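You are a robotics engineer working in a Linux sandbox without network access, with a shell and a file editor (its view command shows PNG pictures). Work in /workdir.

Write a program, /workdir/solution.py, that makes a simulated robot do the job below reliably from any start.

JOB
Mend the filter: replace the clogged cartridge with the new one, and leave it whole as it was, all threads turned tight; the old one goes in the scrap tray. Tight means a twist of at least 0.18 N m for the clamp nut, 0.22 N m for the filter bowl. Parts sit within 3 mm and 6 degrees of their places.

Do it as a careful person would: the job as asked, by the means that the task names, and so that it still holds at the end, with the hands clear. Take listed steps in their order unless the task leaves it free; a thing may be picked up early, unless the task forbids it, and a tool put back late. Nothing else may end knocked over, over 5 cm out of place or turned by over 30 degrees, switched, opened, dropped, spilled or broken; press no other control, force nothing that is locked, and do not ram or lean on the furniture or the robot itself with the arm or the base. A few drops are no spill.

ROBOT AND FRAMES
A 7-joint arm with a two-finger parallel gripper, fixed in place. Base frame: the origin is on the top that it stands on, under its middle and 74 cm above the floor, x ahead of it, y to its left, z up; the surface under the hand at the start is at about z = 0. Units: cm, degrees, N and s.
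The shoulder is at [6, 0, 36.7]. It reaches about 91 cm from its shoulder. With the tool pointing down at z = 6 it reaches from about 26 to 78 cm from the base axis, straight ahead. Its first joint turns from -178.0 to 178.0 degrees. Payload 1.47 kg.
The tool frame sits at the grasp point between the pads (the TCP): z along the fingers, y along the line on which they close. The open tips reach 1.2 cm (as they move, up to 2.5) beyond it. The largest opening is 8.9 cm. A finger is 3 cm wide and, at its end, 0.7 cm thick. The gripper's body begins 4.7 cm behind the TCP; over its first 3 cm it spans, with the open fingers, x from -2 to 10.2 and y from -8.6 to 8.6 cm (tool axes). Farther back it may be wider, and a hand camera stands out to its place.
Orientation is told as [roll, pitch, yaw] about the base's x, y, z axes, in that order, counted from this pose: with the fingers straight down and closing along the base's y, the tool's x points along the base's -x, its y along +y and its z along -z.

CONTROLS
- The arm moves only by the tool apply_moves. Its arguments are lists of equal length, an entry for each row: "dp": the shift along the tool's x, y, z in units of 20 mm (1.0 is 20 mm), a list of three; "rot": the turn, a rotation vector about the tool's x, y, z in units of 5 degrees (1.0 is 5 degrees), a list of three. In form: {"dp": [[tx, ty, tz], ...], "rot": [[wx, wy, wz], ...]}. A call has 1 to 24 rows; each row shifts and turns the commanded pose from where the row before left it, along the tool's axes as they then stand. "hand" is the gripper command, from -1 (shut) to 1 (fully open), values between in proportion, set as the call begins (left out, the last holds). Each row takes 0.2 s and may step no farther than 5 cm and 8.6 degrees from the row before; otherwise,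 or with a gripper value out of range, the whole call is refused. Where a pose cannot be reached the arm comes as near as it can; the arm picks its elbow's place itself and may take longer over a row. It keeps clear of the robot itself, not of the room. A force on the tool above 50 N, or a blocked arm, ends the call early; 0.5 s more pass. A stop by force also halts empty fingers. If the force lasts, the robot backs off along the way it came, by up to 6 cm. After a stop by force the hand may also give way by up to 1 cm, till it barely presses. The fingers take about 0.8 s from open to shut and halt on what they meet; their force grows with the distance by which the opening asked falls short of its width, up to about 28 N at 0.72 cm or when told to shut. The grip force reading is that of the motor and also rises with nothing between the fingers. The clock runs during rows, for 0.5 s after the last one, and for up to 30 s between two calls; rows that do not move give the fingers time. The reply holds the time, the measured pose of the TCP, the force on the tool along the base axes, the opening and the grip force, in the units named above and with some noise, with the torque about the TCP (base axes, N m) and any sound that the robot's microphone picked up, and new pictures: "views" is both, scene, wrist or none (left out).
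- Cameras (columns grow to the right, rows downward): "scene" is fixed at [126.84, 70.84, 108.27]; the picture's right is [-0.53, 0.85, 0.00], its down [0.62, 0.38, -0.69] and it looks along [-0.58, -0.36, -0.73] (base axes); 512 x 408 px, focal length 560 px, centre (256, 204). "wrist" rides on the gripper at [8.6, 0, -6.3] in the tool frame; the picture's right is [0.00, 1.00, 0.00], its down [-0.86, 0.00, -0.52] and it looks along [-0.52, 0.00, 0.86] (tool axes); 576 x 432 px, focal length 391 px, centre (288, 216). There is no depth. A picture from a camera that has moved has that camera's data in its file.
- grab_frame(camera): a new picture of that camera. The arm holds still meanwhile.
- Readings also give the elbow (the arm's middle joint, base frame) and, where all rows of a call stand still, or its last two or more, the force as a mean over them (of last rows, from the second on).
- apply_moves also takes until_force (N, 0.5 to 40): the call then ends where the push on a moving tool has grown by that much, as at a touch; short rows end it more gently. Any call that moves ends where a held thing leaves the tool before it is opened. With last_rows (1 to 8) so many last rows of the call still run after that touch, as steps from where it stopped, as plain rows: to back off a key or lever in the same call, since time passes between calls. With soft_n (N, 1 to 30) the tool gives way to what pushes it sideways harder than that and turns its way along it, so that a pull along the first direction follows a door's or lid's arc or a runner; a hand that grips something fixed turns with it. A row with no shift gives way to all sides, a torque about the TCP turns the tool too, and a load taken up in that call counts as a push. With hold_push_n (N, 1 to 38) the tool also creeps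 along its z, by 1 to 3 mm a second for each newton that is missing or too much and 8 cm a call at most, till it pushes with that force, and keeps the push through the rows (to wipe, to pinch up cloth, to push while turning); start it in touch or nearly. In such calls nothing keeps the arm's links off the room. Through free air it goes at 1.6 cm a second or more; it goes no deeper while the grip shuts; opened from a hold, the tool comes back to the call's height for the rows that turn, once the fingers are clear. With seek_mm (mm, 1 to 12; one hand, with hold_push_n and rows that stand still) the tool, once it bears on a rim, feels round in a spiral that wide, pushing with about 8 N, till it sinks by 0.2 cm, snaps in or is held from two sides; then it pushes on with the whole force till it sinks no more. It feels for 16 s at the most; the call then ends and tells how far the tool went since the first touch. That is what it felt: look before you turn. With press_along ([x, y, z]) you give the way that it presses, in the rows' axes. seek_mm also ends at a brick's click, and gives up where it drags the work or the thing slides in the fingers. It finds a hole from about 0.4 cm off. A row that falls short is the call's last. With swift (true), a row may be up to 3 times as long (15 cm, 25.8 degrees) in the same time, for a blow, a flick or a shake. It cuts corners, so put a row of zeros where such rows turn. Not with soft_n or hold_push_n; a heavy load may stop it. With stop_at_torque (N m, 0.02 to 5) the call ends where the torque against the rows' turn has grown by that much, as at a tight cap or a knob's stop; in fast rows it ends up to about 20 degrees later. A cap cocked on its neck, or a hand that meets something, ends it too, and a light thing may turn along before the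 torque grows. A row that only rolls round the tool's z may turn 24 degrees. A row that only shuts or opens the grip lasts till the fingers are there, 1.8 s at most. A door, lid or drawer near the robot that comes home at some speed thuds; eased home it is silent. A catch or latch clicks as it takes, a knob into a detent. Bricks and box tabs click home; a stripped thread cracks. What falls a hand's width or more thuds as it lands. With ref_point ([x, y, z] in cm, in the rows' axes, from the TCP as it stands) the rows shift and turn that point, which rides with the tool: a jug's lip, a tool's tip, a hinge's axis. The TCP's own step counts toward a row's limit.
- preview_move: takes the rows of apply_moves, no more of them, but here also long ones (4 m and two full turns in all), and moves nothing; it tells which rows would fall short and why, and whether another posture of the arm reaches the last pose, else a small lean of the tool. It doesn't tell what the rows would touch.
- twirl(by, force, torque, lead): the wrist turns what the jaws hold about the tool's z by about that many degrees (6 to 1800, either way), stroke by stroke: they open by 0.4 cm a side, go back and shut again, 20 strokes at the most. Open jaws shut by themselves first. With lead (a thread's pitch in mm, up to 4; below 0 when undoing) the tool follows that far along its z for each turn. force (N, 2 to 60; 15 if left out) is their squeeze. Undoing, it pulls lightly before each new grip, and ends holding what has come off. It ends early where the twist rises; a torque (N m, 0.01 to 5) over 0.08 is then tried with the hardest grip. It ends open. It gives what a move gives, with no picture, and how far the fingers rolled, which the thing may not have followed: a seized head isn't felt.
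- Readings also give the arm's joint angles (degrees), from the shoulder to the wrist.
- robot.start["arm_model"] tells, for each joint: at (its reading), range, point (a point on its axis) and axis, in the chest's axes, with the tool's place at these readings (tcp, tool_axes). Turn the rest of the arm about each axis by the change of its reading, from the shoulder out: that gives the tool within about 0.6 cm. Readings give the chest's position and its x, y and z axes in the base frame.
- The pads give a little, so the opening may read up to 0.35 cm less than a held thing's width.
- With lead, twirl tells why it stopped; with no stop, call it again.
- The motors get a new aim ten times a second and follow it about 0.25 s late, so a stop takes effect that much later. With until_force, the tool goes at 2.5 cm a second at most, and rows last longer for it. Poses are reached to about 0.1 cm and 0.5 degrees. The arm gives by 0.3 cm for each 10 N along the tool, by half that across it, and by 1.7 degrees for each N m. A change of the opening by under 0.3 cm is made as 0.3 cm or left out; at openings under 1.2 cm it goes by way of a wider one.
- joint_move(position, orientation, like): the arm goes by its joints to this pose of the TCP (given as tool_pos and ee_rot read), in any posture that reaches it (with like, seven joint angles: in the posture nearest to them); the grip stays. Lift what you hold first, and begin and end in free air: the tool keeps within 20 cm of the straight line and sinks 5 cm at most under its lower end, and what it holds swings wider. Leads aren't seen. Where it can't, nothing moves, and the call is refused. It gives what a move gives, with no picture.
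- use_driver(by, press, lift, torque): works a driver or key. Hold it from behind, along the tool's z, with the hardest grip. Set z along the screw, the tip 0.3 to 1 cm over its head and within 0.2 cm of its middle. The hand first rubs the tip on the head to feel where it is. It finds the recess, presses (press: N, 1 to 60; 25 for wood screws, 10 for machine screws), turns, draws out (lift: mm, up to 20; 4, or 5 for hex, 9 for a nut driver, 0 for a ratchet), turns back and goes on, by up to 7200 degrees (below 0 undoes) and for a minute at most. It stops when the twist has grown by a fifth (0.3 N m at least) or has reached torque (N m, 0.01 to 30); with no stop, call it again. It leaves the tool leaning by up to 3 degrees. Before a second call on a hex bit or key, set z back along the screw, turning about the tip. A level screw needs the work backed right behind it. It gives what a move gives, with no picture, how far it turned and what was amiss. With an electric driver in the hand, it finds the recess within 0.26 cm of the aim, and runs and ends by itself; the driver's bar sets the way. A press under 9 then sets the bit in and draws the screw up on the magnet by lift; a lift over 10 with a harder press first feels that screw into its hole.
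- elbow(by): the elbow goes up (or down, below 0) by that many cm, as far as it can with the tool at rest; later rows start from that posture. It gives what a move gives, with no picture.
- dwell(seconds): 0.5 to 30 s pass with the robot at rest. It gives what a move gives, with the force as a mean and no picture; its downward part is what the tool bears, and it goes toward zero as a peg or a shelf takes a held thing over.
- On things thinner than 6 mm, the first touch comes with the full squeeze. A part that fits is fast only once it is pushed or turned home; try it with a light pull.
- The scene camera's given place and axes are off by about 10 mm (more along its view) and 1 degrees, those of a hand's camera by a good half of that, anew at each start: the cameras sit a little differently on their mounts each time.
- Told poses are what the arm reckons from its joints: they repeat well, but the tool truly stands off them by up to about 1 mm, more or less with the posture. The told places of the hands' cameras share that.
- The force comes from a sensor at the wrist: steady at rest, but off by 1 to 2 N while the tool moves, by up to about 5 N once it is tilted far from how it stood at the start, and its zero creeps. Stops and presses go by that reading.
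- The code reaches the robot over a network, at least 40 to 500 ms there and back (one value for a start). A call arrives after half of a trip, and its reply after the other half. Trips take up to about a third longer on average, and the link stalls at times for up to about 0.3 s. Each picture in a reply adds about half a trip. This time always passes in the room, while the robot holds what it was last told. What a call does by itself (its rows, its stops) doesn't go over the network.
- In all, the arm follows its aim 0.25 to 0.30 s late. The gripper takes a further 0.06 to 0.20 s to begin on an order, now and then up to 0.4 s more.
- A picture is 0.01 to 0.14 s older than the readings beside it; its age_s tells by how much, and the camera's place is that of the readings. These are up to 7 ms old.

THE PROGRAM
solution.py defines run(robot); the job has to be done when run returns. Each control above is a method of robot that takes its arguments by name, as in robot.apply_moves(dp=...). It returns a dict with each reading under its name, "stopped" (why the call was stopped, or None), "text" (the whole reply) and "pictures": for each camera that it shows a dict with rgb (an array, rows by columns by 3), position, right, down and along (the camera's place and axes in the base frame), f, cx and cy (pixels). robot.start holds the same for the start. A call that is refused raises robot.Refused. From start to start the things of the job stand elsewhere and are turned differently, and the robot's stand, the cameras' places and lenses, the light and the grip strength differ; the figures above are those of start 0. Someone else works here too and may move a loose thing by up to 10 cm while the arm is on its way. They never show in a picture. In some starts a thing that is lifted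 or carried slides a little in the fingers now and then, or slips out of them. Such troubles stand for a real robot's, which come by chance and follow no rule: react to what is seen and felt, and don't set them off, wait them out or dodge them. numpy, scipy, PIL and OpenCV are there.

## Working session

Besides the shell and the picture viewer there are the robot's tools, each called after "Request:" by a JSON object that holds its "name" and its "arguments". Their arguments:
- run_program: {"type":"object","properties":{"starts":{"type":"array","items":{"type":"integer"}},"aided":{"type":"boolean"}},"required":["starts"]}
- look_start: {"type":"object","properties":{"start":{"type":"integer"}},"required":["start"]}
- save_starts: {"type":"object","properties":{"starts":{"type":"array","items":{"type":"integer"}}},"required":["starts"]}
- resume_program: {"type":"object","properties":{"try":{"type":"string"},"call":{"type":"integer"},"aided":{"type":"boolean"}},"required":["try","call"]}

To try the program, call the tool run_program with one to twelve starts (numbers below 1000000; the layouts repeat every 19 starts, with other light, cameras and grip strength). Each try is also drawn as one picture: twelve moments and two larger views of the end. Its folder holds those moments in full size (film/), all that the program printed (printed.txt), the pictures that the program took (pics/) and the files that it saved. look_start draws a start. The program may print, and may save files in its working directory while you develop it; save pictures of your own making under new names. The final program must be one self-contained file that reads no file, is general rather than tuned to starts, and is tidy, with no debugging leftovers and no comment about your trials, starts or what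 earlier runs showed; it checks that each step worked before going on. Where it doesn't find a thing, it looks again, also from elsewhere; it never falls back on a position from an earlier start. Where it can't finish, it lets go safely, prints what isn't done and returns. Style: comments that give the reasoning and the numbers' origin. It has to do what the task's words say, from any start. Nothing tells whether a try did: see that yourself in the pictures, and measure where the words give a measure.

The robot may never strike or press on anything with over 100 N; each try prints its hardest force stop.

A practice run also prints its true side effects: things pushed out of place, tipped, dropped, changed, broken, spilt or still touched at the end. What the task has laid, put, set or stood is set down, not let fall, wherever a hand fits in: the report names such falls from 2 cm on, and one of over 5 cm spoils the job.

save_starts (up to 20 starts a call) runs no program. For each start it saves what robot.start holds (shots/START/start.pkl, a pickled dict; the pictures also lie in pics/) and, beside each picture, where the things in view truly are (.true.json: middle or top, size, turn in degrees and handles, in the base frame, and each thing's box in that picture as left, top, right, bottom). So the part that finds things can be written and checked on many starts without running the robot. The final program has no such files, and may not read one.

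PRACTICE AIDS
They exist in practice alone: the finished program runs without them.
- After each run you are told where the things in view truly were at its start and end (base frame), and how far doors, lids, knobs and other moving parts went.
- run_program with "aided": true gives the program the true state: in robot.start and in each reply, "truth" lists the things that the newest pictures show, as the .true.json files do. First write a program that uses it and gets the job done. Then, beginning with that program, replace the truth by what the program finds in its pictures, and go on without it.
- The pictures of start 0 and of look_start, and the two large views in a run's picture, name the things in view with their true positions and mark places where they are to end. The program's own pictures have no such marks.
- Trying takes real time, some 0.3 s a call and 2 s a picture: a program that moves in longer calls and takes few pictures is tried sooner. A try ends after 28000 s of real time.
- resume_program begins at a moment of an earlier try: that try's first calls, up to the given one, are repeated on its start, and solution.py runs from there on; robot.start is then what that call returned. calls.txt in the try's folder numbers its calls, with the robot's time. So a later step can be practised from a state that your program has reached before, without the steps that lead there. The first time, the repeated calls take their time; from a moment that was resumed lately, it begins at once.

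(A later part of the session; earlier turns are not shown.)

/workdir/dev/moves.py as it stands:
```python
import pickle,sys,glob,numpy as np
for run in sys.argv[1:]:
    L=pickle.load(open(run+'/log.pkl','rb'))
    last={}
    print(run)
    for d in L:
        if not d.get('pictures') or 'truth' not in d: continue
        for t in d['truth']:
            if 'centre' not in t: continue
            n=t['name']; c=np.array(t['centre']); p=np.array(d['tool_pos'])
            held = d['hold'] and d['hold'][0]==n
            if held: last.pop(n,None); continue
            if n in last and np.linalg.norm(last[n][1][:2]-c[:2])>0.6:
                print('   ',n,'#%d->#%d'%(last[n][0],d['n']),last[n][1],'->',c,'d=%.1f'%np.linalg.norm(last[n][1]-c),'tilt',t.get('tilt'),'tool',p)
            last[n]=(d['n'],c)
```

```bash
cd /workdir && cat src/g_job.py
```

```text
# ---------------------------------------------------------------------------------------------
# The job
# ---------------------------------------------------------------------------------------------

def grip_pose(part, top, twist, pitch=0.0):
    """The pose that puts the pads' middle (1.4 cm past the TCP) on an upright part's axis. A
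    pitched hand stays higher, as the fingertips' corners then dip towards the table."""
    pinch = top + (part.grip - 1.4 + 1.2 * abs(np.sin(np.radians(pitch)))) * UP
    return Pose(pinch - 1.4 * Pose(pinch, twist, pitch).axes[:, 2], twist, pitch)


def open_width(part):
    """An opening that leaves 1.4 cm on each side of a part."""
    return 2 * part.radius + 2.9


def release_width(part):
    """An opening that leaves 0.8 cm on each side of a part."""
    return 2 * part.radius + 1.6


class Job:
    def __init__(self, robot):
        self.arm, self.mount = Arm(robot), Mount(robot.start)
        self.calibration = self.room = self.wood = None
        self.fitted = {BOWL: BOWL_TOP, NUT: NUT_TOP}    # what is on the filter, by its top's height
        self.undone = {CLOGGED, NEW}                    # what is not yet where it has to end

    # ---- looking and getting about ----

    def look(self):
        self.arm.rest(views="wrist")
        view, hold = View(self.arm.reply, "wrist", self.mount), self.arm.hold
        if hold:
            top, axis = view.tool + view.tool_axes @ hold.top, view.tool_axes @ hold.axis
            view.blank(outline(hold.part, top, axis, view.eye)[0], 12)
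        return view

    def shape(self):
        return hand_points(self.arm.opening, self.arm.hold)

    def go(self, goal):
        goal = goal.within_reach()
        self.arm.follow(self.room.way(self.arm.pose, goal, self.shape()))
        self.arm.check_arrival(goal)

    def over_filter(self, z, twist):
        return Pose(at_height(self.room.centre, z), twist)

    def twist_at_filter(self):
        """A twist for working on the filter, with room for the hand at its lowest."""
        return self.room.best_twist(lambda twist: self.over_filter(LOWEST_OVER_ROD, twist),
                                    hand_points(open_width(NEW)), self.arm.pose.twist, [FILTER]).twist

    # ---- getting to know the place ----

    def find_filter(self):
        """Go over the filter, as the scene camera or else the wrist camera shows it. At 38 cm
        the fingers clear the leaflet even where a joint move dips."""
        self.arm.open_to(8.9)
        self.arm.move(self.arm.pose.at(max(38.0, self.arm.position[2])))
        for twist in (None, 0.0, 110.0, -110.0):
            if twist is not None:
                self.arm.move(Pose(self.arm.position, twist))
            self.arm.rest(views="both")
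            for view in (View(self.arm.reply, "scene"), View(self.arm.reply, "wrist", self.mount)):
                wood = wood_colour(view.colour_at(at_height(grid(ARM_AXIS, 70, 2), 0)))
                for place in filter_places(view, wood)[:2]:
                    self.calibration = Calibration(self.mount, place)
                    with suppress(Mishap):
                        # Elbow up and over the line to the hand: the posture with most room.
                        self.arm.call("joint_move", position=[*place, 38.0],
                                      orientation=[0, 0, bearing(place) % 360 - 180],
                                      like=[bearing(place), 0, 0, 105, 0, 75, 0])
                        # The scene camera's pose is off by enough to shift a place by 5 cm.
                        if self.calibration.add(self.look(), BOWL, BOWL_TOP, 8.0):
                            return
        raise CannotFinish("the filter was not found")

    def survey(self):
        """Look round from over the filter: that calibrates the camera and maps the table."""
        self.find_filter()
        views = [self.calibration.sights[0][0]]
        for twist in (65.0, 130.0, -65.0, -130.0):
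            self.arm.move(Pose(at_height(self.calibration.centre, 37.0), twist))
            views.append(self.look())
            self.calibration.add(views[-1], BOWL, BOWL_TOP, 3.0)
        # Near views, some off to the side, tell a shift of the camera from a turn of it.
        for twist, aside in ((-110.0, (0, 0)), (-10.0, (-3, 3)), (-10.0, (2.5, -3.5)), (75.0, (0, 0))):
            pose = Pose(at_height(self.calibration.centre, 20.0), twist)
            self.arm.move(Pose(pose.position + pose.axes @ [*aside, 0], twist))
            self.calibration.add(self.look(), BOWL, BOWL_TOP, 2.0)
        if np.sum(self.calibration.scatter() < 0.25) < 6:
            raise CannotFinish("the pictures of the filter do not agree on its place")
        centre = self.calibration.centre
        self.room = Room(centre)
        self.wood = wood_colour(np.array([v.colour_at(at_height(grid(centre, 14, 1), 0)) for v in views]))
        for view in views:
            view.seat()
            self.room.take_in(view, self.wood)
        self.room.tray = self.search(TRAY, views)
        self.room.tops[NEW] = self.search(NEW, views)
        for view in views:      # once more, now that these two are known and no longer litter
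            self.room.take_in(view, self.wood)

    def spot(self, thing, view, centre, half):
        """Find the tray or a loose part within `half` of a centre. The other known things are
        blanked out, so that none is taken for it; the bowl's top may show in front of low ones."""
        if thing is TRAY:
            return find_tray(view, self.wood, centre, half + 9)
        others = self.room.posts([thing])
        return find_upright(view.without(others[others[:, 3] > thing.height - 3]), self.wood, thing, centre, half)

    def search(self, thing, views=()):
        """Find the tray or a loose part anywhere: in the views given, and then in new ones from
        over the filter and from farther along the table."""
        centre = self.room.centre
        for view in views:
            found = self.spot(thing, view, centre, 45)
            if found is not None:
                return found
        for aside in (0.0, 25.0, -25.0):
            out = direction(np.radians(bearing(centre) + aside)) * distance_out(centre)
            for twist in (0.0, 120.0, -120.0):
                self.go(Pose(at_height(ARM_AXIS + out, 37.0), twist))
                view = self.look()
                self.room.take_in(view, self.wood)
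                found = self.spot(thing, view, view.tool, 40)
                if found is not None:
                    return found
        raise CannotFinish(f"the {thing.name} was not found")

    def locate(self, part):
        """Go over a loose part and see it from there, wherever it has got to."""
        for _ in range(4):
            top = self.room.tops[part]
            self.go(self.plan_grip(part, top).at(top[2] + 15))
            view = self.look()
            seen = self.spot(part, view, top, STRAY + 4)
            if seen is not None:
                self.room.tops[part] = seen
                self.room.take_in(view, self.wood)
                return
            self.room.tops[part] = self.search(part)
        raise CannotFinish(f"the {part.name} is not where it seems to be")

    def bowl_stayed(self, pose, shape):
        """Before the hand goes low where the parked bowl may have been moved to, look for the
        bowl, from high enough to see its top. False if it stands elsewhere now."""
        gap = self.room.bowl_gap(pose, shape)
        if gap < 0.8:
            raise Crowded("the bowl stands in the hand's way")
        if gap > STRAY:
            return True
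        before = self.room.tops[BOWL]
        self.go(pose.at(24.0))
        if self.spot(BOWL, self.look(), before, 1.0) is None:
            self.locate(BOWL)
        return np.linalg.norm(self.room.tops[BOWL] - before) < 1.0

    # ---- taking a part from the table ----

    def plan_grip(self, part, top):
        """An upright grip with room for the hand; for a far part, the least pitch that reaches."""
        if grip_pose(part, top, 0.0).overreach() <= 0:
            return self.room.best_twist(lambda twist: grip_pose(part, top, twist),
                                        hand_points(open_width(part)), self.arm.pose.twist, [part])
        poses = [grip_pose(part, top, 0.0, pitch) for pitch in np.arange(5.0, 46.0, 5.0)]
        return next((pose for pose in poses if pose.overreach() <= 0), poses[-1])

    def pick(self, part):
        """Grip a part on the table and lift it. It is looked at from above, from just over it
        and between the fingers, since it may be moved at any time."""
        self.arm.open_to(open_width(part))
        for attempt in range(10):
            self.locate(part)
            grip = self.plan_grip(part, self.room.tops[part])
            if grip.overreach() > 0.8:
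                raise CannotFinish(f"the {part.name} is out of reach")
            if (part is BOWL or self.bowl_stayed(grip, self.shape())) and self.close_in(part, grip, attempt < 3):
                return
        raise CannotFinish(f"the {part.name} could not be picked up")

    def close_in(self, part, grip, strict):
        """True if the part is gripped and lifted. Two looks in a row have to agree first, with the
        fingertips 2.7 cm over it; if strict, it also has to show clearly between the fingers."""
        top = self.room.tops[part]
        self.go(grip.at(self.arm.position[2]))
        for count in range(4):
            self.arm.move(grip.at(top[2] + 5.0))
            view = self.look()
            before, top = top, self.spot(part, view, top, 7)
            if top is None:
                return False
            self.room.tops[part] = top
            self.room.take_in(view, self.wood)
            if np.linalg.norm(top - before) > 1.5:
                return False
            grip = grip_pose(part, top, grip.twist, grip.pitch)
            if count and np.linalg.norm(top - before) < 0.15:
                break
        else:
            return False
        self.arm.move(grip.at(top[2] + 4.0))
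        if self.arm.line(grip, 1.0, until_force=5):
            self.arm.settle(grip)
            view = self.look()
            seen, (share,) = fit_outlines(lambda v: [(view, outline(part, v, UP, view.eye))],
                                          top, (1, 1, 0.3), (10, 5, 2.5))
            if share > (0.4 if strict else 0.2) and np.linalg.norm(seen - top) < 0.6:
                if self.shut_on(part, top):
                    del self.room.tops[part]
                    self.arm.move(self.arm.pose.raised(3.0), 1.0)
                    return True
                self.arm.open_to(open_width(part))
        self.arm.move(self.arm.pose.at(top[2] + 5.0), 1.0)
        return False

    def shut_on(self, part, top):
        """Shut the fingers on an upright part; True if they stop at its width (the pads give 0.35 cm)."""
        self.arm.rest(3, hand=-1.0)
        if not -0.4 < self.arm.opening - 2 * part.radius < 0.25:
            return False
        pose = self.arm.pose
        offset = pose.axes.T @ (top - pose.position)
        self.arm.hold = Hold(part, offset * [1, 0, 1], pose.pitch if abs(pose.pitch) > 2 else 0.0)
        return True

    def check_hold(self):
        """Look at the held part and follow it if it has slid. Gives the view."""
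        view = self.look()
        hold, share = find_in_hand(view, self.arm.hold)
        if share > 0.45 and abs(hold.slid - self.arm.hold.slid) > 0.2:      # beyond the fit's own scatter
            self.arm.hold = hold
        return view

    # ---- setting a part down ----

    def pose_to_set(self, top, skip=()):
        """The pose that stands the held part at a point, with room for the hand to open."""
        hold = self.arm.hold
        if abs(hold.lean) > 4:
            return hold.pose_for(top, 0.0)
        return self.room.best_twist(lambda twist: hold.pose_for(top, twist),
                                    hand_points(open_width(hold.part)), self.arm.pose.twist, skip)

    def set_down(self, top, twist):
        """Lower the held part till the ground bears it, let go and rise clear of it."""
        part = self.arm.hold.part
        goal = self.arm.hold.pose_for(top, twist)
        self.arm.move(goal.raised(3.0), 1.5)
        if not self.arm.land(goal) or self.arm.position[2] > goal.position[2] + 1.5:
            self.arm.move(goal.raised(4.0), 1.0)
            self.room.bad_spots.append(top)
            raise Mishap(f"the {part.name} met no ground at the height expected")
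        self.arm.open_to(release_width(part))
        self.arm.move(self.arm.pose.at(top[2] + 5.0), 1.5)

    def park(self):
        """Stand the held part on a spot that is seen to be bare."""
        part = self.arm.hold.part
        for attempt in range(6):
            top = at_height(self.room.parking_place(part), part.height)
            pose = self.pose_to_set(top)
            if self.bowl_stayed(pose, hand_points(release_width(part))):
                self.go(pose.raised(4.5))
                self.room.take_in(self.check_hold(), self.wood)
                # Where spot after spot looks taken, glare is likelier: the touch then decides.
                if self.room.litter_distance(top) > part.radius + 2 or attempt > 2:
                    break
        else:
            raise Mishap(f"no spot was found for the {part.name}")
        self.set_down(top, pose.twist)
        seen = self.spot(part, self.look(), top, 5)
        self.room.tops[part] = top if seen is None else seen

    def scrap(self):
        """Lay the held cartridge in the tray, looking at the tray again on the way down."""
        part = self.arm.hold.part
        for height in (13.0, 5.0, 5.0, 5.0, 5.0, 5.0):
            middle = self.room.tray[0]
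            # Up to 2 cm off the middle still leaves the fingers room: towards the easier reach.
            out = distance_out(middle)
            top = at_height(middle + unit(middle - ARM_AXIS) * np.clip(np.clip(out, 23, 69) - out, -2, 2),
                            TRAY_FLOOR + part.height)
            pose = self.pose_to_set(top, [TRAY])
            if not self.bowl_stayed(pose, hand_points(release_width(part))):
                continue
            self.go(pose.raised(height))
            view = self.check_hold()
            tray = self.spot(TRAY, view, middle, STRAY + 2)
            self.room.tray = tray or self.search(TRAY)
            self.room.take_in(view, self.wood)
            if tray and height < 6 and np.linalg.norm(tray[0] - middle) < 1.0:
                break
        else:
            raise Mishap("the tray is not where it seemed to be")
        self.set_down(top, pose.twist)
        self.arm.open_to(8.9)
        for rise in (6.0, 5.0):
            self.arm.move(self.arm.pose.raised(rise))
            if find_upright(self.look(), self.wood, part, top, 3, TRAY_FLOOR, "red") is not None:
                self.undone.remove(part)
                return
        print(f"The {part.name} was set down in the tray, but is not seen there")

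    # ---- taking the filter apart ----

    def look_at_filter(self):
        shape = hand_points(open_width(NEW))
        self.bowl_stayed(self.over_filter(LOWEST_OVER_ROD, self.twist_at_filter()), shape)
        self.go(self.over_filter(18.0, self.twist_at_filter()))
        return self.look()

    def top_cartridge(self, z):
        """Which cartridge lies uppermost, by the colour of its face at height z."""
        face = at_height(self.room.centre, z) + ring(1.6)
        view = self.look_at_filter()
        for twist in (90.0, -90.0, 0.0):
            shares = {p: share_of(p.colour, view, self.wood, face) for p in (MINERAL, CARBON, CLOGGED)}
            part = max(shares, key=shares.get)
            if shares[part] > 0.4 and find_on_rod(view, part, self.room.centre, z) is not None:
                return part
            self.go(self.over_filter(20.0, twist))
            view = self.look()
        raise CannotFinish("the stack is not as the leaflet shows it")

    def grip_on_filter(self, part, twist):
        return self.over_filter(max(self.fitted[part] + part.grip, LOWEST_OVER_ROD), twist)

    def take_off(self, part):
        """Take a part off the filter, unscrewing it if it has a thread, and lift it clear."""
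        self.arm.open_to(open_width(part))
        view = self.look_at_filter()
        grip = self.grip_on_filter(part, self.arm.pose.twist)
        self.arm.settle(grip.at(max(17.0, grip.position[2] + 2.5)))
        if not self.arm.line(grip, 1.0, until_force=5):
            raise Mishap(f"something is in the way of the {part.name}")
        self.arm.settle(grip)
        if part is NUT and self.fitted[NUT] == NUT_TOP:
            # Seen from this near, the nut pins down the camera's seat for the small parts.
            self.calibration.add(view, NUT, NUT_TOP, 1.0)
            self.calibration.add(self.look(), NUT, NUT_TOP, 0.7)
        self.undone.add(part)
        if part.lead:
            self.unscrew(part)
        else:
            self.grip_fitted(part)
        del self.fitted[part]
        self.check_hold()
        self.lift_clear()

    def grip_fitted(self, part):
        if not self.shut_on(part, at_height(self.room.centre, self.fitted[part])):
            raise Mishap(f"the {part.name} was not gripped")

    def wind_back(self, part, twist):
        """Turn the open hand round a threaded part, and centre it there afresh."""
        self.arm.open_to(release_width(part))
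        if abs(twist - self.arm.pose.twist) > 30:
            self.arm.roll(twist - self.arm.pose.twist)
        self.arm.settle(self.grip_on_filter(part, twist))

    def unscrew(self, part):
        """Undo a thread stroke by stroke till a light pull lifts the part. Twirl, with its harder
        grip, only breaks it loose: it would let go of a part that has just come off."""
        tight = self.fitted[part] in (BOWL_TOP, NUT_TOP)
        rise = part.lead / 10 * STROKE / 360
        for _ in range(int(part.turns * 360 / STROKE) + 6):
            if tight:
                self.arm.call("twirl", by=-150, force=40, lead=-part.lead)
            self.wind_back(part, STROKE / 2)
            self.grip_fitted(part)
            tight = bool(self.arm.roll(-STROKE, rise, stop_at_torque=part.torque))
            if not tight:
                self.fitted[part] += rise
                if self.arm.comes_up():
                    return
        raise CannotFinish(f"the {part.name} does not come off")

    def lift_clear(self):
        """Lift the held part till its foot is 3 cm over the stack, allowing for any slide."""
        for _ in range(3):
            hold = self.arm.hold
            clear = hold.pose_for(at_height(self.room.centre, NUT_TOP + 3.0 + hold.part.height), 0.0).position[2]
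            if self.arm.position[2] > clear - 0.6:
                return
            self.arm.move(self.arm.pose.at(clear), 1.0)
            self.check_hold()

    # ---- putting it together ----

    def line_up(self, foot, twist):
        """Hold the part upright on the filter's axis with its foot at a height."""
        top = at_height(self.room.centre, foot + self.arm.hold.part.height)
        self.go(self.arm.hold.pose_for(top + 2.0 * UP, twist))
        self.check_hold()
        self.arm.settle(self.arm.hold.pose_for(top, twist))

    def check_seated(self, part, z):
        """Draw the hand back and see that the part lies at its height, to within the 0.3 cm that
        one picture can tell and the 0.3 cm that it may be off."""
        self.arm.open_to(open_width(part))
        self.arm.move(self.arm.pose.at(18.0), 1.5)
        for swing in (0.0, 60.0, 60.0):
            self.arm.move(self.over_filter(18.0, self.arm.pose.twist - np.copysign(swing, self.arm.pose.twist)))
            top = find_on_rod(self.look(), part, self.room.centre, z)
            if top is not None and abs(top[2] - z) < (0.3 if part is BOWL else 0.55):
                self.fitted[part] = z
                self.undone.remove(part)
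                return
        raise Mishap(f"the {part.name} is not seen on its seat")

    def slide_on(self, z):
        """Slide the held cartridge down the rod till its top is at z."""
        part = self.arm.hold.part
        self.bowl_stayed(self.over_filter(LOWEST_OVER_ROD, self.twist_at_filter()), hand_points(open_width(part)))
        self.line_up(ROD_TOP + 1.0, self.twist_at_filter())
        goal = self.arm.hold.pose_for(at_height(self.room.centre, z), self.arm.pose.twist)
        for _ in range(3):
            self.arm.land(self.arm.pose.at(goal.position[2]), LOWEST_OVER_ROD - 0.1)
            if self.arm.position[2] - goal.position[2] < 1.2:
                return self.check_seated(part, z)
            self.arm.seek(4)        # it bears on the rod's end or shoulder
        raise Mishap(f"the {part.name} does not go on the rod")

    def start_thread(self, z):
        """Set the held nut or bowl on its thread and turn it in till a light pull shows it caught."""
        part = self.arm.hold.part
        start = at_height(self.room.centre, z + part.turns * part.lead / 10)
        self.line_up((NUT_TOP if part is BOWL else ROD_TOP) + 1.0, -135.0)
        for attempt in range(3):
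            goal = self.arm.hold.pose_for(start, self.arm.pose.twist)
            if not self.arm.land(self.arm.pose.at(goal.position[2])):
                break
            # A nut on the rod's end stands 0.35 cm too high. The bowl's height in the fingers isn't
            # known that well, but its wide mouth seldom needs the help.
            if attempt or (part is NUT and self.arm.position[2] - goal.position[2] > 0.2):
                self.arm.seek(3)
            if self.arm.position[2] - goal.position[2] > 1.2:
                break
            self.arm.call("apply_moves", dp=[[0, 0, 0]] * 20, rot=[[0, 0, 0]] * 2 + [[0, 0, 3]] * 18, hold_push_n=5)
            if not self.arm.comes_up():
                self.fitted[part] = start[2] - 0.75 * part.lead / 10
                return
            self.arm.settle(self.arm.hold.pose_for(start + UP, -135.0))
        raise Mishap(f"the {part.name} does not catch on its thread")

    def tighten(self, part):
        """Turn on in small steps; True once the wrist, at rest, bears the part's torque."""
        zero = self.arm.reply["wrist_torque"][2]
        self.grip_fitted(part)
        for _ in range(24):
            self.arm.roll(2.0)
            if self.arm.reply["wrist_torque"][2] - zero >= part.torque:
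                return True
        return False

    def screw_on(self, z):
        """Screw the held nut or bowl on and turn it tight, with its top at z."""
        part = self.arm.hold.part
        self.start_thread(z)
        self.wind_back(part, 0.0)
        for _ in range(8):
            seated = "rose" in self.arm.call("twirl", by=900, force=30, torque=0.25, lead=part.lead)
            rolled = self.arm.reply["fingers rolled"]
            self.fitted[part] = max(z, self.fitted[part] - rolled / 360 * part.lead / 10)
            self.wind_back(part, 0.0)
            if seated and self.tighten(part):
                return self.check_seated(part, z)
            self.arm.open_to(release_width(part))
        raise Mishap(f"the {part.name} does not come tight")

    # ---- the whole ----

    def recover(self, part, seat):
        """After a mishap, get the hand empty and clear, and learn where the part has got to."""
        at_filter = np.linalg.norm(self.arm.position[:2] - self.room.centre) < 3
        if self.arm.hold and not (at_filter and part in self.fitted):
            if at_filter:
                self.lift_clear()
            return self.park()
        lost_at = self.arm.position
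        self.arm.open_to(open_width(part))
        self.arm.move(self.arm.pose.at(max(lost_at[2] + 2, 18.0)), 1.5)
        if part in self.room.tops:
            return
        if at_filter or part in self.fitted:
            view = self.look_at_filter()
            self.fitted.pop(part, None)
            for z in np.arange(seat, seat + 1.3 if part.lead else ROD_TOP + part.height + 0.5, 0.6):
                top = find_on_rod(view, part, self.room.centre, z)
                if top is not None and share_of(part.colour, view, self.wood, top + ring(0.7 * part.radius)) > 0.3:
                    self.fitted[part] = top[2]
                    return
        self.room.tops[part] = at_height(lost_at, part.height)

    def shift(self, part, seat, deliver):
        """Take a part from wherever it is and deliver it; `seat` is its top's height on the filter."""
        trouble = None
        for _ in range(7):
            try:
                if trouble:
                    self.recover(part, seat)
                if isinstance(trouble, Crowded):
                    self.shift(BOWL, BOWL_TOP, self.park)
                trouble = None
                if part in self.fitted:
                    self.take_off(part)
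                else:
                    self.pick(part)
                if abs(self.arm.hold.lean) < 4 or deliver == self.park:
                    return deliver()
                self.park()     # held aslant: stand it down within easy reach and take it afresh
            except Mishap as mishap:
                print(f"Trying again: {mishap}")
                trouble = mishap
        raise CannotFinish(f"the {part.name} could not be put in its place")

    def mend(self):
        self.survey()
        # A far cartridge is fetched first: if that fails, the filter is still whole.
        if grip_pose(NEW, self.room.tops[NEW], 0.0).overreach() > 0:
            self.shift(NEW, SEAT + NEW.height, self.park)
        self.shift(BOWL, BOWL_TOP, self.park)
        self.shift(NUT, NUT_TOP, self.park)
        sound = []
        for level in (3, 2, 1):
            z = SEAT + level * NEW.height
            part = self.top_cartridge(z)
            self.fitted[part] = z
            if part is CLOGGED:
                break
            self.shift(part, z, self.park)
            sound.insert(0, (part, z))
        else:
            raise CannotFinish("no clogged cartridge was found")
        self.shift(CLOGGED, z, self.scrap)
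        for part, seat in [(NEW, z)] + sound:
            self.shift(part, seat, lambda: self.slide_on(seat))
        for part, seat in ((NUT, NUT_TOP), (BOWL, BOWL_TOP)):
            self.shift(part, seat, lambda: self.screw_on(seat))

    def withdraw(self):
        """Leave with the hand empty and clear: what is still held is stood on the table, or
        failing that on whatever lies under it."""
        with suppress(Mishap, CannotFinish):
            if self.arm.hold and self.arm.hold.part not in self.fitted:
                self.lift_clear()
                self.park()
        with suppress(Mishap):
            if self.arm.hold and self.arm.hold.part not in self.fitted:
                self.arm.feel_down(self.arm.pose.at(2.0))
            self.arm.open_to(max(self.arm.opening, open_width(NEW)) + 1.5)
            self.arm.move(self.arm.pose.at(max(self.arm.position[2], 30.0)).within_reach(), 1.5)


def run(robot):
    job = Job(robot)
    try:
        job.mend()
    except (Mishap, CannotFinish) as trouble:
        print(f"Stopped: {trouble}")
    job.withdraw()
    if job.undone:
        print("Not done, or not confirmed:", ", ".join(sorted(part.name for part in job.undone)))
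```

```bash
cd /workdir && cat dev/wrap.py dev/drop.py dev/sum.sh; ls runs | tail -30; ls runs/027_start15 | head -20
```

```text
# ======================= development logging (not part of the final file) =======================
import pickle as _pk, functools as _ft, traceback as _tb
_LOG = []; _TXT = []; _N = [0]; _D = [0]
def _f(v):
    if isinstance(v, (np.ndarray, list, tuple)):
        if len(v) > 8 and not isinstance(v, tuple): return '[..%d]' % len(v)
        return '[' + ' '.join(_f(a) for a in v) + ']'
    if isinstance(v, (float, np.floating)): return '%.2f' % v
    if isinstance(v, Part): return v.name.split()[0 if 'cart' in v.name else -1]
    if isinstance(v, Pose): return 'P(%s %.0f %.0f)' % (_f(v.position), v.twist, v.pitch)
    if isinstance(v, Hold): return 'H(%s %s %.1f)' % (_f(v.part), _f(v.top), v.lean)
    if isinstance(v, View): return 'V'
    if isinstance(v, (Job, Room, Calibration, Arm)): return ''
    return str(v)
def _say(s): _TXT.append('  ' * _D[0] + s)
class _Proxy:
    def __init__(s, r): s._r = r; s.start = r.start; s.Refused = r.Refused; s._keep(r.start, 'start', {})
    def _keep(s, o, name, kw):
        d = {k: v for k, v in o.items() if k != 'pictures'}
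        d['pictures'] = {c: {k: v for k, v in p.items() if k != 'rgb'} for c, p in (o.get('pictures') or {}).items()}
        d['n'] = _N[0]; d['name'] = name; d['kw'] = kw; d['hold'] = bool(_JOB) and _JOB[0].arm.hold and (_JOB[0].arm.hold.part.name, _JOB[0].arm.hold.top, _JOB[0].arm.hold.lean)
        d['fix'] = bool(_JOB) and _JOB[0].mount.fix.copy(); _LOG.append(d)
    def __getattr__(s, name):
        def call(**kw):
            _N[0] += 1
            o = getattr(s._r, name)(**kw); s._keep(o, name, kw)
            if 'tool_pos' in o:
                k = {a: b for a, b in kw.items() if a not in ('dp', 'rot', 'like')}
                extra = [l for l in o['text'].split('\n') if l.startswith(('heard', 'fingers rolled', 'the tool went'))]
                _say('#%d %s%s %s t%.0f p%s r%s J7 %.0f w%.2f g%.0f F%s %s %s' % (_N[0], '' if name == 'apply_moves' else name, len(kw.get('dp', [])) or '', ' '.join('%s=%s' % (a, _f(b)) for a, b in k.items()), o['time'], _f(o['tool_pos']), _f(o['ee_rot'][:2]), o['joint angles'][6], o['gripper_width'], o['grasp_force'], _f(o['contact_force']) + ' M%.2f' % o['wrist_torque'][2], 'STOP ' + o['stopped'][:70] if o['stopped'] else '', ' '.join(extra)))
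                if o.get('pictures') and 'truth' in o:
                    R = tool_axes(o['ee_rot']); h = _JOB[0].arm.hold
                    for t in o['truth']:
                        if 'centre' in t and t['name'] not in ('leaflet',) and (np.linalg.norm(np.array(t['centre'][:2]) - o['tool_pos'][:2]) < 3 or t.get('tilt', 0) > 3):
                            _say('   T %s c%s tilt %s z%s inhand %s' % (t['name'].split()[0], _f(t['centre']), t.get('tilt'), _f(t['foot_top_z']), _f(R.T @ (np.array(t['centre']) + UP * t['size'][2] / 2 - o['tool_pos']))))
            return o
        return call
def _trace(fn, name, deep=True):
    @_ft.wraps(fn)
    def g(*a, **k):
        if deep: _say('>%s %s' % (name, ' '.join(_f(x) for x in a))); _D[0] += 1
        try: r = fn(*a, **k)
        except Exception as e:
            _say('!! %s %r' % (name, e)); raise
        finally:
            if deep: _D[0] -= 1
        if not deep: _say('=%s(%s) %s' % (name, ' '.join(_f(x) for x in a if isinstance(x, (Part, Hold))), _f(r)))
        return r
    return g
_JOB = []
for _n in list(vars(Job)):
    if callable(getattr(Job, _n)) and _n not in ('__init__', 'look', 'shape', 'go', 'over_filter', 'twist_at_filter', 'spot', 'grip_on_filter', 'pose_to_set', 'grip_fitted', 'wind_back', 'plan_grip', 'mend', 'shift', 'check_hold', 'look_at_filter') and not _n.startswith('__'):
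        setattr(Job, _n, _trace(getattr(Job, _n), _n))
for _n in [n for n in globals() if n.startswith('find_') and n != 'find_edges']: globals()[_n] = _trace(globals()[_n], _n, False)
_add = Calibration.add
def _add2(s, *a):
    r = _add(s, *a); _say('=cal %s fix%s c%s sc%.2f' % (r, _f(s.mount.fix), _f(s.centre), s.scatter().max(initial=0))); return r
Calibration.add = _add2
_init = Job.__init__
def _init2(s, r): _init(s, r); _JOB.append(s)
Job.__init__ = _init2
_run = run
def run(robot):
    try: _run(_Proxy(robot))
    except Exception: _say(_tb.format_exc()); print(_tb.format_exc()[-400:])
    finally:
        open('trace.txt', 'w').write('\n'.join(_TXT) + '\n'); _pk.dump(_LOG, open('log.pkl', 'wb'))

# ======================= development only: let cartridges fall, to practise the recovery =======================
_rng = np.random.default_rng()
_plain = _Proxy.__getattr__
_drops = [0, 0]
def _dropping(s, name):
    call = _plain(s, name)
    if name != 'apply_moves': return call
    def g(**kw):
        h = _JOB[0].arm.hold; n = len(kw['dp'])
        if h and h.part in (CARBON, MINERAL) and n >= 5 and set(kw) == {'dp', 'rot'} and _drops[1] < 2 and _rng.random() < 0.6:
            k = int(_rng.integers(1, n - 2)); _drops[1] += 1
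            call(dp=kw['dp'][:k], rot=kw['rot'][:k])
            o = call(dp=kw['dp'][k:k + 2], rot=kw['rot'][k:k + 2], hand=0.1)
            at = np.array(o['tool_pos']) - at_height(_JOB[0].room.centre, 0)
            call(dp=[[0, 0, 0]] * 8, rot=[[0, 0, 0]] * 8)
            o = call(dp=[[0, 0, 0]] * 2, rot=[[0, 0, 0]] * 2, hand=-1.0, views='both')
            t = [t for t in o['truth'] if t['name'] == h.part.name]
            _say('DROP %s at %s -> %s' % (h.part.name[:7], _f(at), (_f(np.array(t[0]['centre']) - at_height(_JOB[0].room.centre, 0)), t[0].get('tilt')) if t else 'unseen'))
            return o
        return call(**kw)
    return g
_Proxy.__getattr__ = _dropping
_shift = Job.shift
def _shift2(s, *a): _drops[1] = 0; return _shift(s, *a)
Job.shift = _shift2
def _stop(s, z): raise CannotFinish('(test ends)')
Job.screw_on = _stop
#!/bin/bash
# summary of a batch: printed text, tightening torques, things moved
cd /workdir
for d in runs/$1_*; do
  echo "$(basename $d): $(awk '/>tighten/{f=1; part=$2; n=0; next} f&&/^ *#/{last=$0; n++} f&&/>check_seated/{match(last,/M-?[0-9.]+/); printf "%s %d %s; ", part, n, substr(last,RSTART,RLENGTH); f=0}' $d/trace.txt) $(cat $d/printed.txt | tr '\n' '|') $(grep -c 'heard: thud' $d/trace.txt) thuds"
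done
python dev/moves.py runs/$1_* 2>&1 | grep -B1 '^ ' | grep -v '^--'
025_start64
025_start65
025_start66
025_start67
025_start68
025_start69
026_start70
026_start71
026_start72
026_start73
026_start74
026_start75
026_start76
026_start77
026_start78
026_start79
026_start80
026_start81
027_start1
027_start10
027_start11
027_start14
027_start15
027_start2
027_start3
027_start4
027_start5
027_start6
027_start8
027_start9
calls.txt
film
film.png
log.pkl
pics
printed.txt
solution.py
trace.txt
```

```bash
cd /workdir && grep -n "Trying\|DROP\|Stopped" runs/027_start15/trace.txt | head -30; wc -l runs/027_start15/trace.txt; cat runs/027_start15/printed.txt | head -30
```

```text
276:  DROP mineral at [-0.90 -8.50 18.63] -> ('[-11.92 -21.97 1.20]', 0)
510 runs/027_start15/trace.txt
Trying again: the mineral cartridge slipped out of the fingers
Trying again: the arm did not get to where it was sent
Trying again: the arm did not get to where it was sent
Trying again: the arm did not get to where it was sent
Trying again: the arm did not get to where it was sent
Trying again: the arm did not get to where it was sent
Trying again: the arm did not get to where it was sent
Trying again: the arm did not get to where it was sent
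Stopped: the new cartridge could not be put in its place
Not done, or not confirmed: carbon cartridge, clamp nut, filter bowl, mineral cartridge, new cartridge
```

```bash
cd /workdir && python - <<'E'
import pickle, numpy as np
L=pickle.load(open('runs/027_start15/log.pkl','rb'))
for d in L:
    if 'joint angles' in d and d['n']>195 and d['n']<275:
        print(d['n'],d['name'][:6],len(d['kw'].get('dp',[])),np.round(d['tool_pos'],1),np.round(d['ee_rot']),np.round(d['joint angles']),np.round(d['elbow']), (d['stopped'] or '')[:40])
E
```

```text
196 apply_ 11 [  6.4 -65.    2.9] [-0.  5. 90.] [-82.  58. -10.  83.  14.  35.  -8.] [  9. -27.  48.] stopped in row 5: the force on the tool 
197 apply_ 3 [  6.4 -65.    2.9] [-0.  5. 90.] [-82.  58. -10.  83.  14.  35.  -8.] [  9. -27.  48.] 
198 apply_ 3 [  6.6 -64.8   7.3] [-0.  5. 90.] [-81.  52. -11.  86.  14.  39.  -8.] [  9. -26.  51.] 
199 apply_ 1 [  6.5 -64.9   7.3] [-0.  5. 90.] [-81.  52. -11.  86.  14.  39.  -8.] [  9. -26.  51.] 
200 apply_ 19 [ 19.3 -50.   17.9] [ 0.  0. 75.] [-60.  21. -16. 117.   8.  43.  24.] [ 12. -14.  62.] 
201 apply_ 1 [ 19.4 -50.   17.9] [ 0.  0. 76.] [-60.  21. -16. 117.   8.  43.  24.] [ 12. -14.  62.] 
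202 apply_ 3 [ 19.4 -50.   17.9] [ 0.  0. 76.] [-60.  21. -16. 117.   8.  43.  24.] [ 12. -14.  62.] 
203 apply_ 1 [ 19.4 -50.   18. ] [ 0. -0. 75.] [-60.  21. -16. 116.   8.  44.  24.] [ 12. -14.  62.] 
204 apply_ 1 [ 19.4 -50.   18. ] [ 0. -0. 75.] [-60.  21. -16. 116.   8.  44.  24.] [ 12. -14.  62.] 
205 apply_ 1 [ 19.4 -50.   17. ] [ 0. -0. 75.] [-60.  22. -16. 116.   9.  42.  24.] [ 13. -14.  62.] 
206 apply_ 1 [ 19.5 -50.   17. ] [-0.  0. 75.] [-60.  22. -16. 117.   9.  42.  24.] [ 13. -14.  62.] 
207 apply_ 1 [ 19.4 -50.1  17. ] [ 0. -0. 75.] [-60.  22. -16. 116.   9.  42.  24.] [ 13. -14.  62.] 
208 apply_ 8 [ 19.4 -50.    9.4] [ 0. -0. 75.] [-62.  32. -13. 117.  13.  33.  21.] [ 14. -18.  59.] 
209 apply_ 1 [ 19.4 -50.1   9.4] [ 0. -0. 75.] [-62.  32. -13. 117.  13.  33.  21.] [ 14. -18.  59.] 
210 apply_ 1 [ 19.4 -50.    9.6] [-0.  0. 75.] [-62.  32. -13. 117.  13.  32.  21.] [ 14. -18.  59.] 
211 apply_ 1 [ 19.4 -50.    9.4] [ 0. -0. 75.] [-62.  32. -13. 117.  13.  33.  21.] [ 14. -18.  59.] 
212 apply_ 3 [ 19.4 -50.    9.4] [ 0. -0. 75.] [-62.  32. -13. 117.  13.  33.  21.] [ 14. -18.  59.] 
213 apply_ 1 [ 19.4 -50.    9.4] [ 0. -0. 75.] [-62.  32. -13. 117.  13.  33.  21.] [ 14. -18.  59.] 
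214 apply_ 9 [ 19.3 -50.   18.4] [ 0. -0. 75.] [-59.  21. -17. 116.   8.  44.  24.] [ 12. -14.  62.] 
215 apply_ 1 [ 19.3 -50.   18.4] [ 0. -0. 75.] [-59.  21. -17. 116.   8.  44.  24.] [ 12. -14.  62.] 
216 apply_ 8 [ 17.  -63.    7.2] [ -0.   0. 100.] [-72.  53. -10.  82.  12.  45.  -6.] [ 13. -26.  50.] 
217 apply_ 1 [ 17.  -63.    7.2] [  0.   0. 100.] [-72.  53. -10.  82.  12.  46.  -6.] [ 13. -26.  50.] 
218 apply_ 2 [ 17.  -63.    5.7] [  0.   0. 100.] [-73.  55. -10.  81.  12.  45.  -7.] [ 13. -26.  49.] 
219 apply_ 5 [ 17.  -62.9   3.2] [  0.  -0. 100.] [-74.  58.  -8.  80.  10.  43.  -6.] [ 13. -27.  48.] 
220 apply_ 15 [ 17.  -63.1   2.7] [  0.   0. 100.] [-74.  59.  -8.  79.  10.  43.  -6.] [ 13. -27.  48.] stopped in row 9: the force on the tool 
221 apply_ 11 [ 16.9 -63.1   2.7] [  0.   0. 100.] [-74.  59.  -8.  80.  10.  42.  -5.] [ 13. -27.  48.] stopped in row 5: the force on the tool 
222 apply_ 3 [ 16.9 -63.1   2.7] [  0.   0. 100.] [-74.  59.  -8.  80.  10.  42.  -5.] [ 13. -27.  48.] 
223 apply_ 4 [ 16.9 -63.    7.3] [  0.   0. 100.] [-74.  53.  -9.  82.  10.  46.  -5.] [ 13. -26.  50.] 
224 apply_ 1 [ 16.9 -63.    7.3] [  0.   0. 100.] [-74.  53.  -9.  82.  10.  46.  -5.] [ 13. -26.  50.] 
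225 apply_ 8 [ 19.3 -50.   18. ] [-0.  0. 75.] [-59.  21. -17. 117.   9.  43.  23.] [ 12. -14.  62.] 
226 apply_ 1 [ 19.4 -50.   18. ] [-0.  0. 75.] [-59.  21. -17. 117.   9.  43.  23.] [ 12. -14.  62.] 
227 apply_ 3 [ 19.4 -50.   18. ] [-0.  0. 75.] [-59.  21. -17. 117.   9.  43.  23.] [ 12. -14.  62.] 
228 apply_ 1 [ 19.3 -50.   18. ] [ 0.  0. 75.] [-59.  21. -17. 116.   8.  44.  24.] [ 13. -14.  62.] 
229 apply_ 1 [ 19.4 -50.   18. ] [ 0.  0. 75.] [-59.  21. -17. 116.   8.  44.  24.] [ 13. -14.  62.] 
230 apply_ 1 [ 19.5 -50.   16.9] [-0. -0. 75.] [-59.  22. -17. 116.  10.  42.  24.] [ 13. -14.  62.] 
231 apply_ 1 [ 19.4 -50.1  17. ] [ 0.  0. 75.] [-59.  22. -17. 117.   9.  42.  24.] [ 13. -14.  62.] 
232 apply_ 9 [ 19.5 -50.    8.1] [ 0.  0. 75.] [-61.  34. -14. 117.  14.  31.  20.] [ 15. -19.  58.] 
233 apply_ 1 [ 19.4 -50.1   8.1] [-0. -0. 75.] [-62.  34. -13. 116.  15.  32.  20.] [ 15. -19.  58.] 
234 apply_ 3 [ 19.4 -50.1   8.1] [-0.  0. 75.] [-62.  34. -13. 117.  15.  31.  19.] [ 15. -19.  58.] 
235 apply_ 1 [ 19.4 -50.1   8.1] [-0.  0. 75.] [-62.  34. -13. 117.  15.  31.  19.] [ 15. -19.  58.] 
236 apply_ 12 [ 19.4 -50.1  19.4] [ 0. -0. 75.] [-58.  20. -18. 116.   9.  46.  24.] [ 12. -13.  62.] 
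237 apply_ 1 [ 19.4 -50.1  19.4] [ 0. -0. 75.] [-58.  20. -18. 116.   9.  46.  24.] [ 12. -13.  62.] 
238 apply_ 11 [ 16.6 -18.8  23.9] [  0.  -0. 134.] [-82. -54.  23. 171.  21.  63. -31.] [ 5. 21. 58.] 
239 apply_ 1 [ 16.6 -18.8  23.9] [  0.  -0. 134.] [-82. -54.  23. 171.  21.  63. -31.] [ 5. 21. 58.] 
240 apply_ 7 [ 27.4 -35.4  25. ] [  0.   0. 121.] [-98.  -6.  39. 136.   5.  49.  -4.] [ 9. -1. 66.] 
241 apply_ 1 [ 27.4 -35.4  25. ] [  0.   0. 121.] [-98.  -6.  39. 136.   5.  49.  -4.] [ 9. -1. 66.] 
242 apply_ 8 [ 16.4 -18.8  17. ] [ -0.   0. 134.] [-81. -41.  28. 177.  27.  43. -33.] [ 6. 16. 62.] 
243 apply_ 1 [ 16.5 -18.8  17. ] [ -0.   0. 134.] [-81. -41.  28. 177.  27.  43. -33.] [ 6. 16. 62.] 
244 apply_ 3 [ 16.5 -19.3  24.1] [  0.   0. 133.] [-83. -54.  24. 170.  21.  63. -32.] [ 6. 21. 58.] 
245 apply_ 1 [ 16.5 -19.3  24.1] [  0.   0. 133.] [-83. -54.  24. 170.  21.  62. -32.] [ 6. 21. 58.] 
246 apply_ 7 [ 27.4 -35.6  24.8] [ -0.  -0. 121.] [-99.  -5.  40. 135.   5.  49.  -4.] [ 9. -2. 66.] 
247 apply_ 1 [ 27.4 -35.5  24.8] [ -0.  -0. 121.] [-99.  -6.  40. 135.   5.  49.  -4.] [ 9. -2. 66.] 
248 apply_ 11 [ 16.4 -19.3   9.1] [  0.   0. 133.] [-86.  -8.  34. 178.  25.  10. -30.] [ 9. -0. 66.] 
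249 apply_ 1 [ 16.4 -19.3   9.1] [  0.   0. 133.] [-86.  -8.  34. 178.  25.  10. -30.] [ 9. -0. 66.] 
250 apply_ 2 [ 16.4 -19.4   7.1] [ -0.  -0. 133.] [-88.   2.  19. 177. -22.   2.  -1.] [ 8. -6. 66.] 
251 apply_ 5 [ 16.5 -19.4   4.7] [  0.  -0. 133.] [-52.  14. -24. 172. -51.  -7.  23.] [ 12. -10.  64.] 
252 apply_ 16 [ 16.5 -19.3   4.1] [  0.  -0. 133.] [-48.  17. -27. 171. -50. -10.  23.] [ 13. -11.  63.] stopped in row 7: the force on the tool 
253 apply_ 11 [ 16.4 -19.3   4.1] [ -0.   0. 133.] [-49.  17. -27. 171. -50. -10.  22.] [ 13. -11.  63.] stopped in row 3: the force on the tool 
254 apply_ 3 [ 16.4 -19.3   4.1] [ -0.   0. 133.] [-49.  17. -27. 171. -50. -10.  22.] [ 13. -11.  63.] 
255 apply_ 3 [ 16.4 -19.3   7.8] [ -0.   0. 134.] [ -18.   22.  -60.  158. -118.  -22.   90.] [17. -8. 63.] 
256 apply_ 3 [ 16.4 -19.3   7.8] [  0.   0. 134.] [ -16.   22.  -60.  158. -118.  -22.   91.] [18. -8. 63.] 
257 apply_ 3 [ 16.4 -19.4  13.7] [ -0.   0. 134.] [  13.   20.  -88.  154. -139.  -33.  114.] [17. -3. 64.] 
258 apply_ 1 [ 16.4 -19.4  13.7] [ -0.   0. 134.] [  13.   21.  -88.  154. -139.  -33.  114.] [17. -3. 64.] 
259 apply_ 3 [ 16.4 -19.4  13.7] [ -0.   0. 134.] [  12.   21.  -88.  154. -139.  -33.  114.] [17. -3. 64.] 
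260 apply_ 14 [ 11.9 -54.9  17.9] [-0.  0. 68.] [-59.  85. -92.  57. -93. -95. 176.] [ 17. -28.  39.] 
261 apply_ 3 [ 11.9 -54.9  18. ] [-0.  0. 68.] [-59.  85. -92.  57. -93. -95. 175.] [ 17. -28.  40.] 
262 apply_ 2 [ 11.9 -54.8  19.9] [-0.  0. 68.] [-59.  83. -93.  57. -94. -96. 176.] [ 17. -28.  41.] 
263 apply_ 3 [ 11.9 -54.8  19.9] [-0.  0. 68.] [-59.  83. -93.  57. -94. -96. 176.] [ 17. -28.  40.] 
264 apply_ 2 [ 11.9 -54.8  19.9] [-0.  0. 68.] [-59.  83. -93.  57. -94. -96. 176.] [ 17. -28.  40.] 
265 apply_ 3 [ 11.9 -54.8  19.9] [-0.  0. 68.] [-59.  83. -93.  57. -94. -96. 176.] [ 17. -28.  40.] 
266 apply_ 2 [ 11.8 -54.6  21.9] [ 0.  1. 69.] [-58.  80. -91.  57. -98. -96. 175.] [ 17. -27.  42.] 
267 apply_ 3 [ 11.8 -54.6  21.9] [ 0.  1. 69.] [-58.  80. -91.  57. -98. -96. 175.] [ 17. -27.  42.] 
268 apply_ 2 [ 11.8 -54.6  21.9] [ 0.  1. 69.] [-58.  80. -91.  57. -98. -96. 175.] [ 17. -27.  42.] 
269 apply_ 3 [ 11.8 -54.6  21.9] [ 0.  1. 69.] [-58.  80. -91.  57. -98. -96. 175.] [ 17. -27.  42.] 
270 apply_ 2 [ 11.7 -54.4  23.8] [-0.  1. 69.] [ -58.   76.  -88.   57. -102.  -95.  175.] [ 16. -27.  43.] 
271 apply_ 3 [ 11.7 -54.4  23.8] [-0.  1. 69.] [ -58.   76.  -88.   57. -102.  -95.  175.] [ 16. -27.  43.] 
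272 apply_ 3 [ 11.7 -54.4  23.8] [-0.  1. 69.] [ -58.   76.  -88.   57. -102.  -95.  175.] [ 16. -27.  43.] 
273 apply_ 3 [ 11.7 -54.4  23.8] [-0.  1. 69.] [ -58.   76.  -88.   57. -102.  -95.  175.] [ 16. -27.  43.] 
274 apply_ 2 [ 11.7 -54.3  24.8] [-0.  1. 69.] [ -58.   75.  -88.   57. -103.  -95.  175.] [ 16. -27.  44.] 
```

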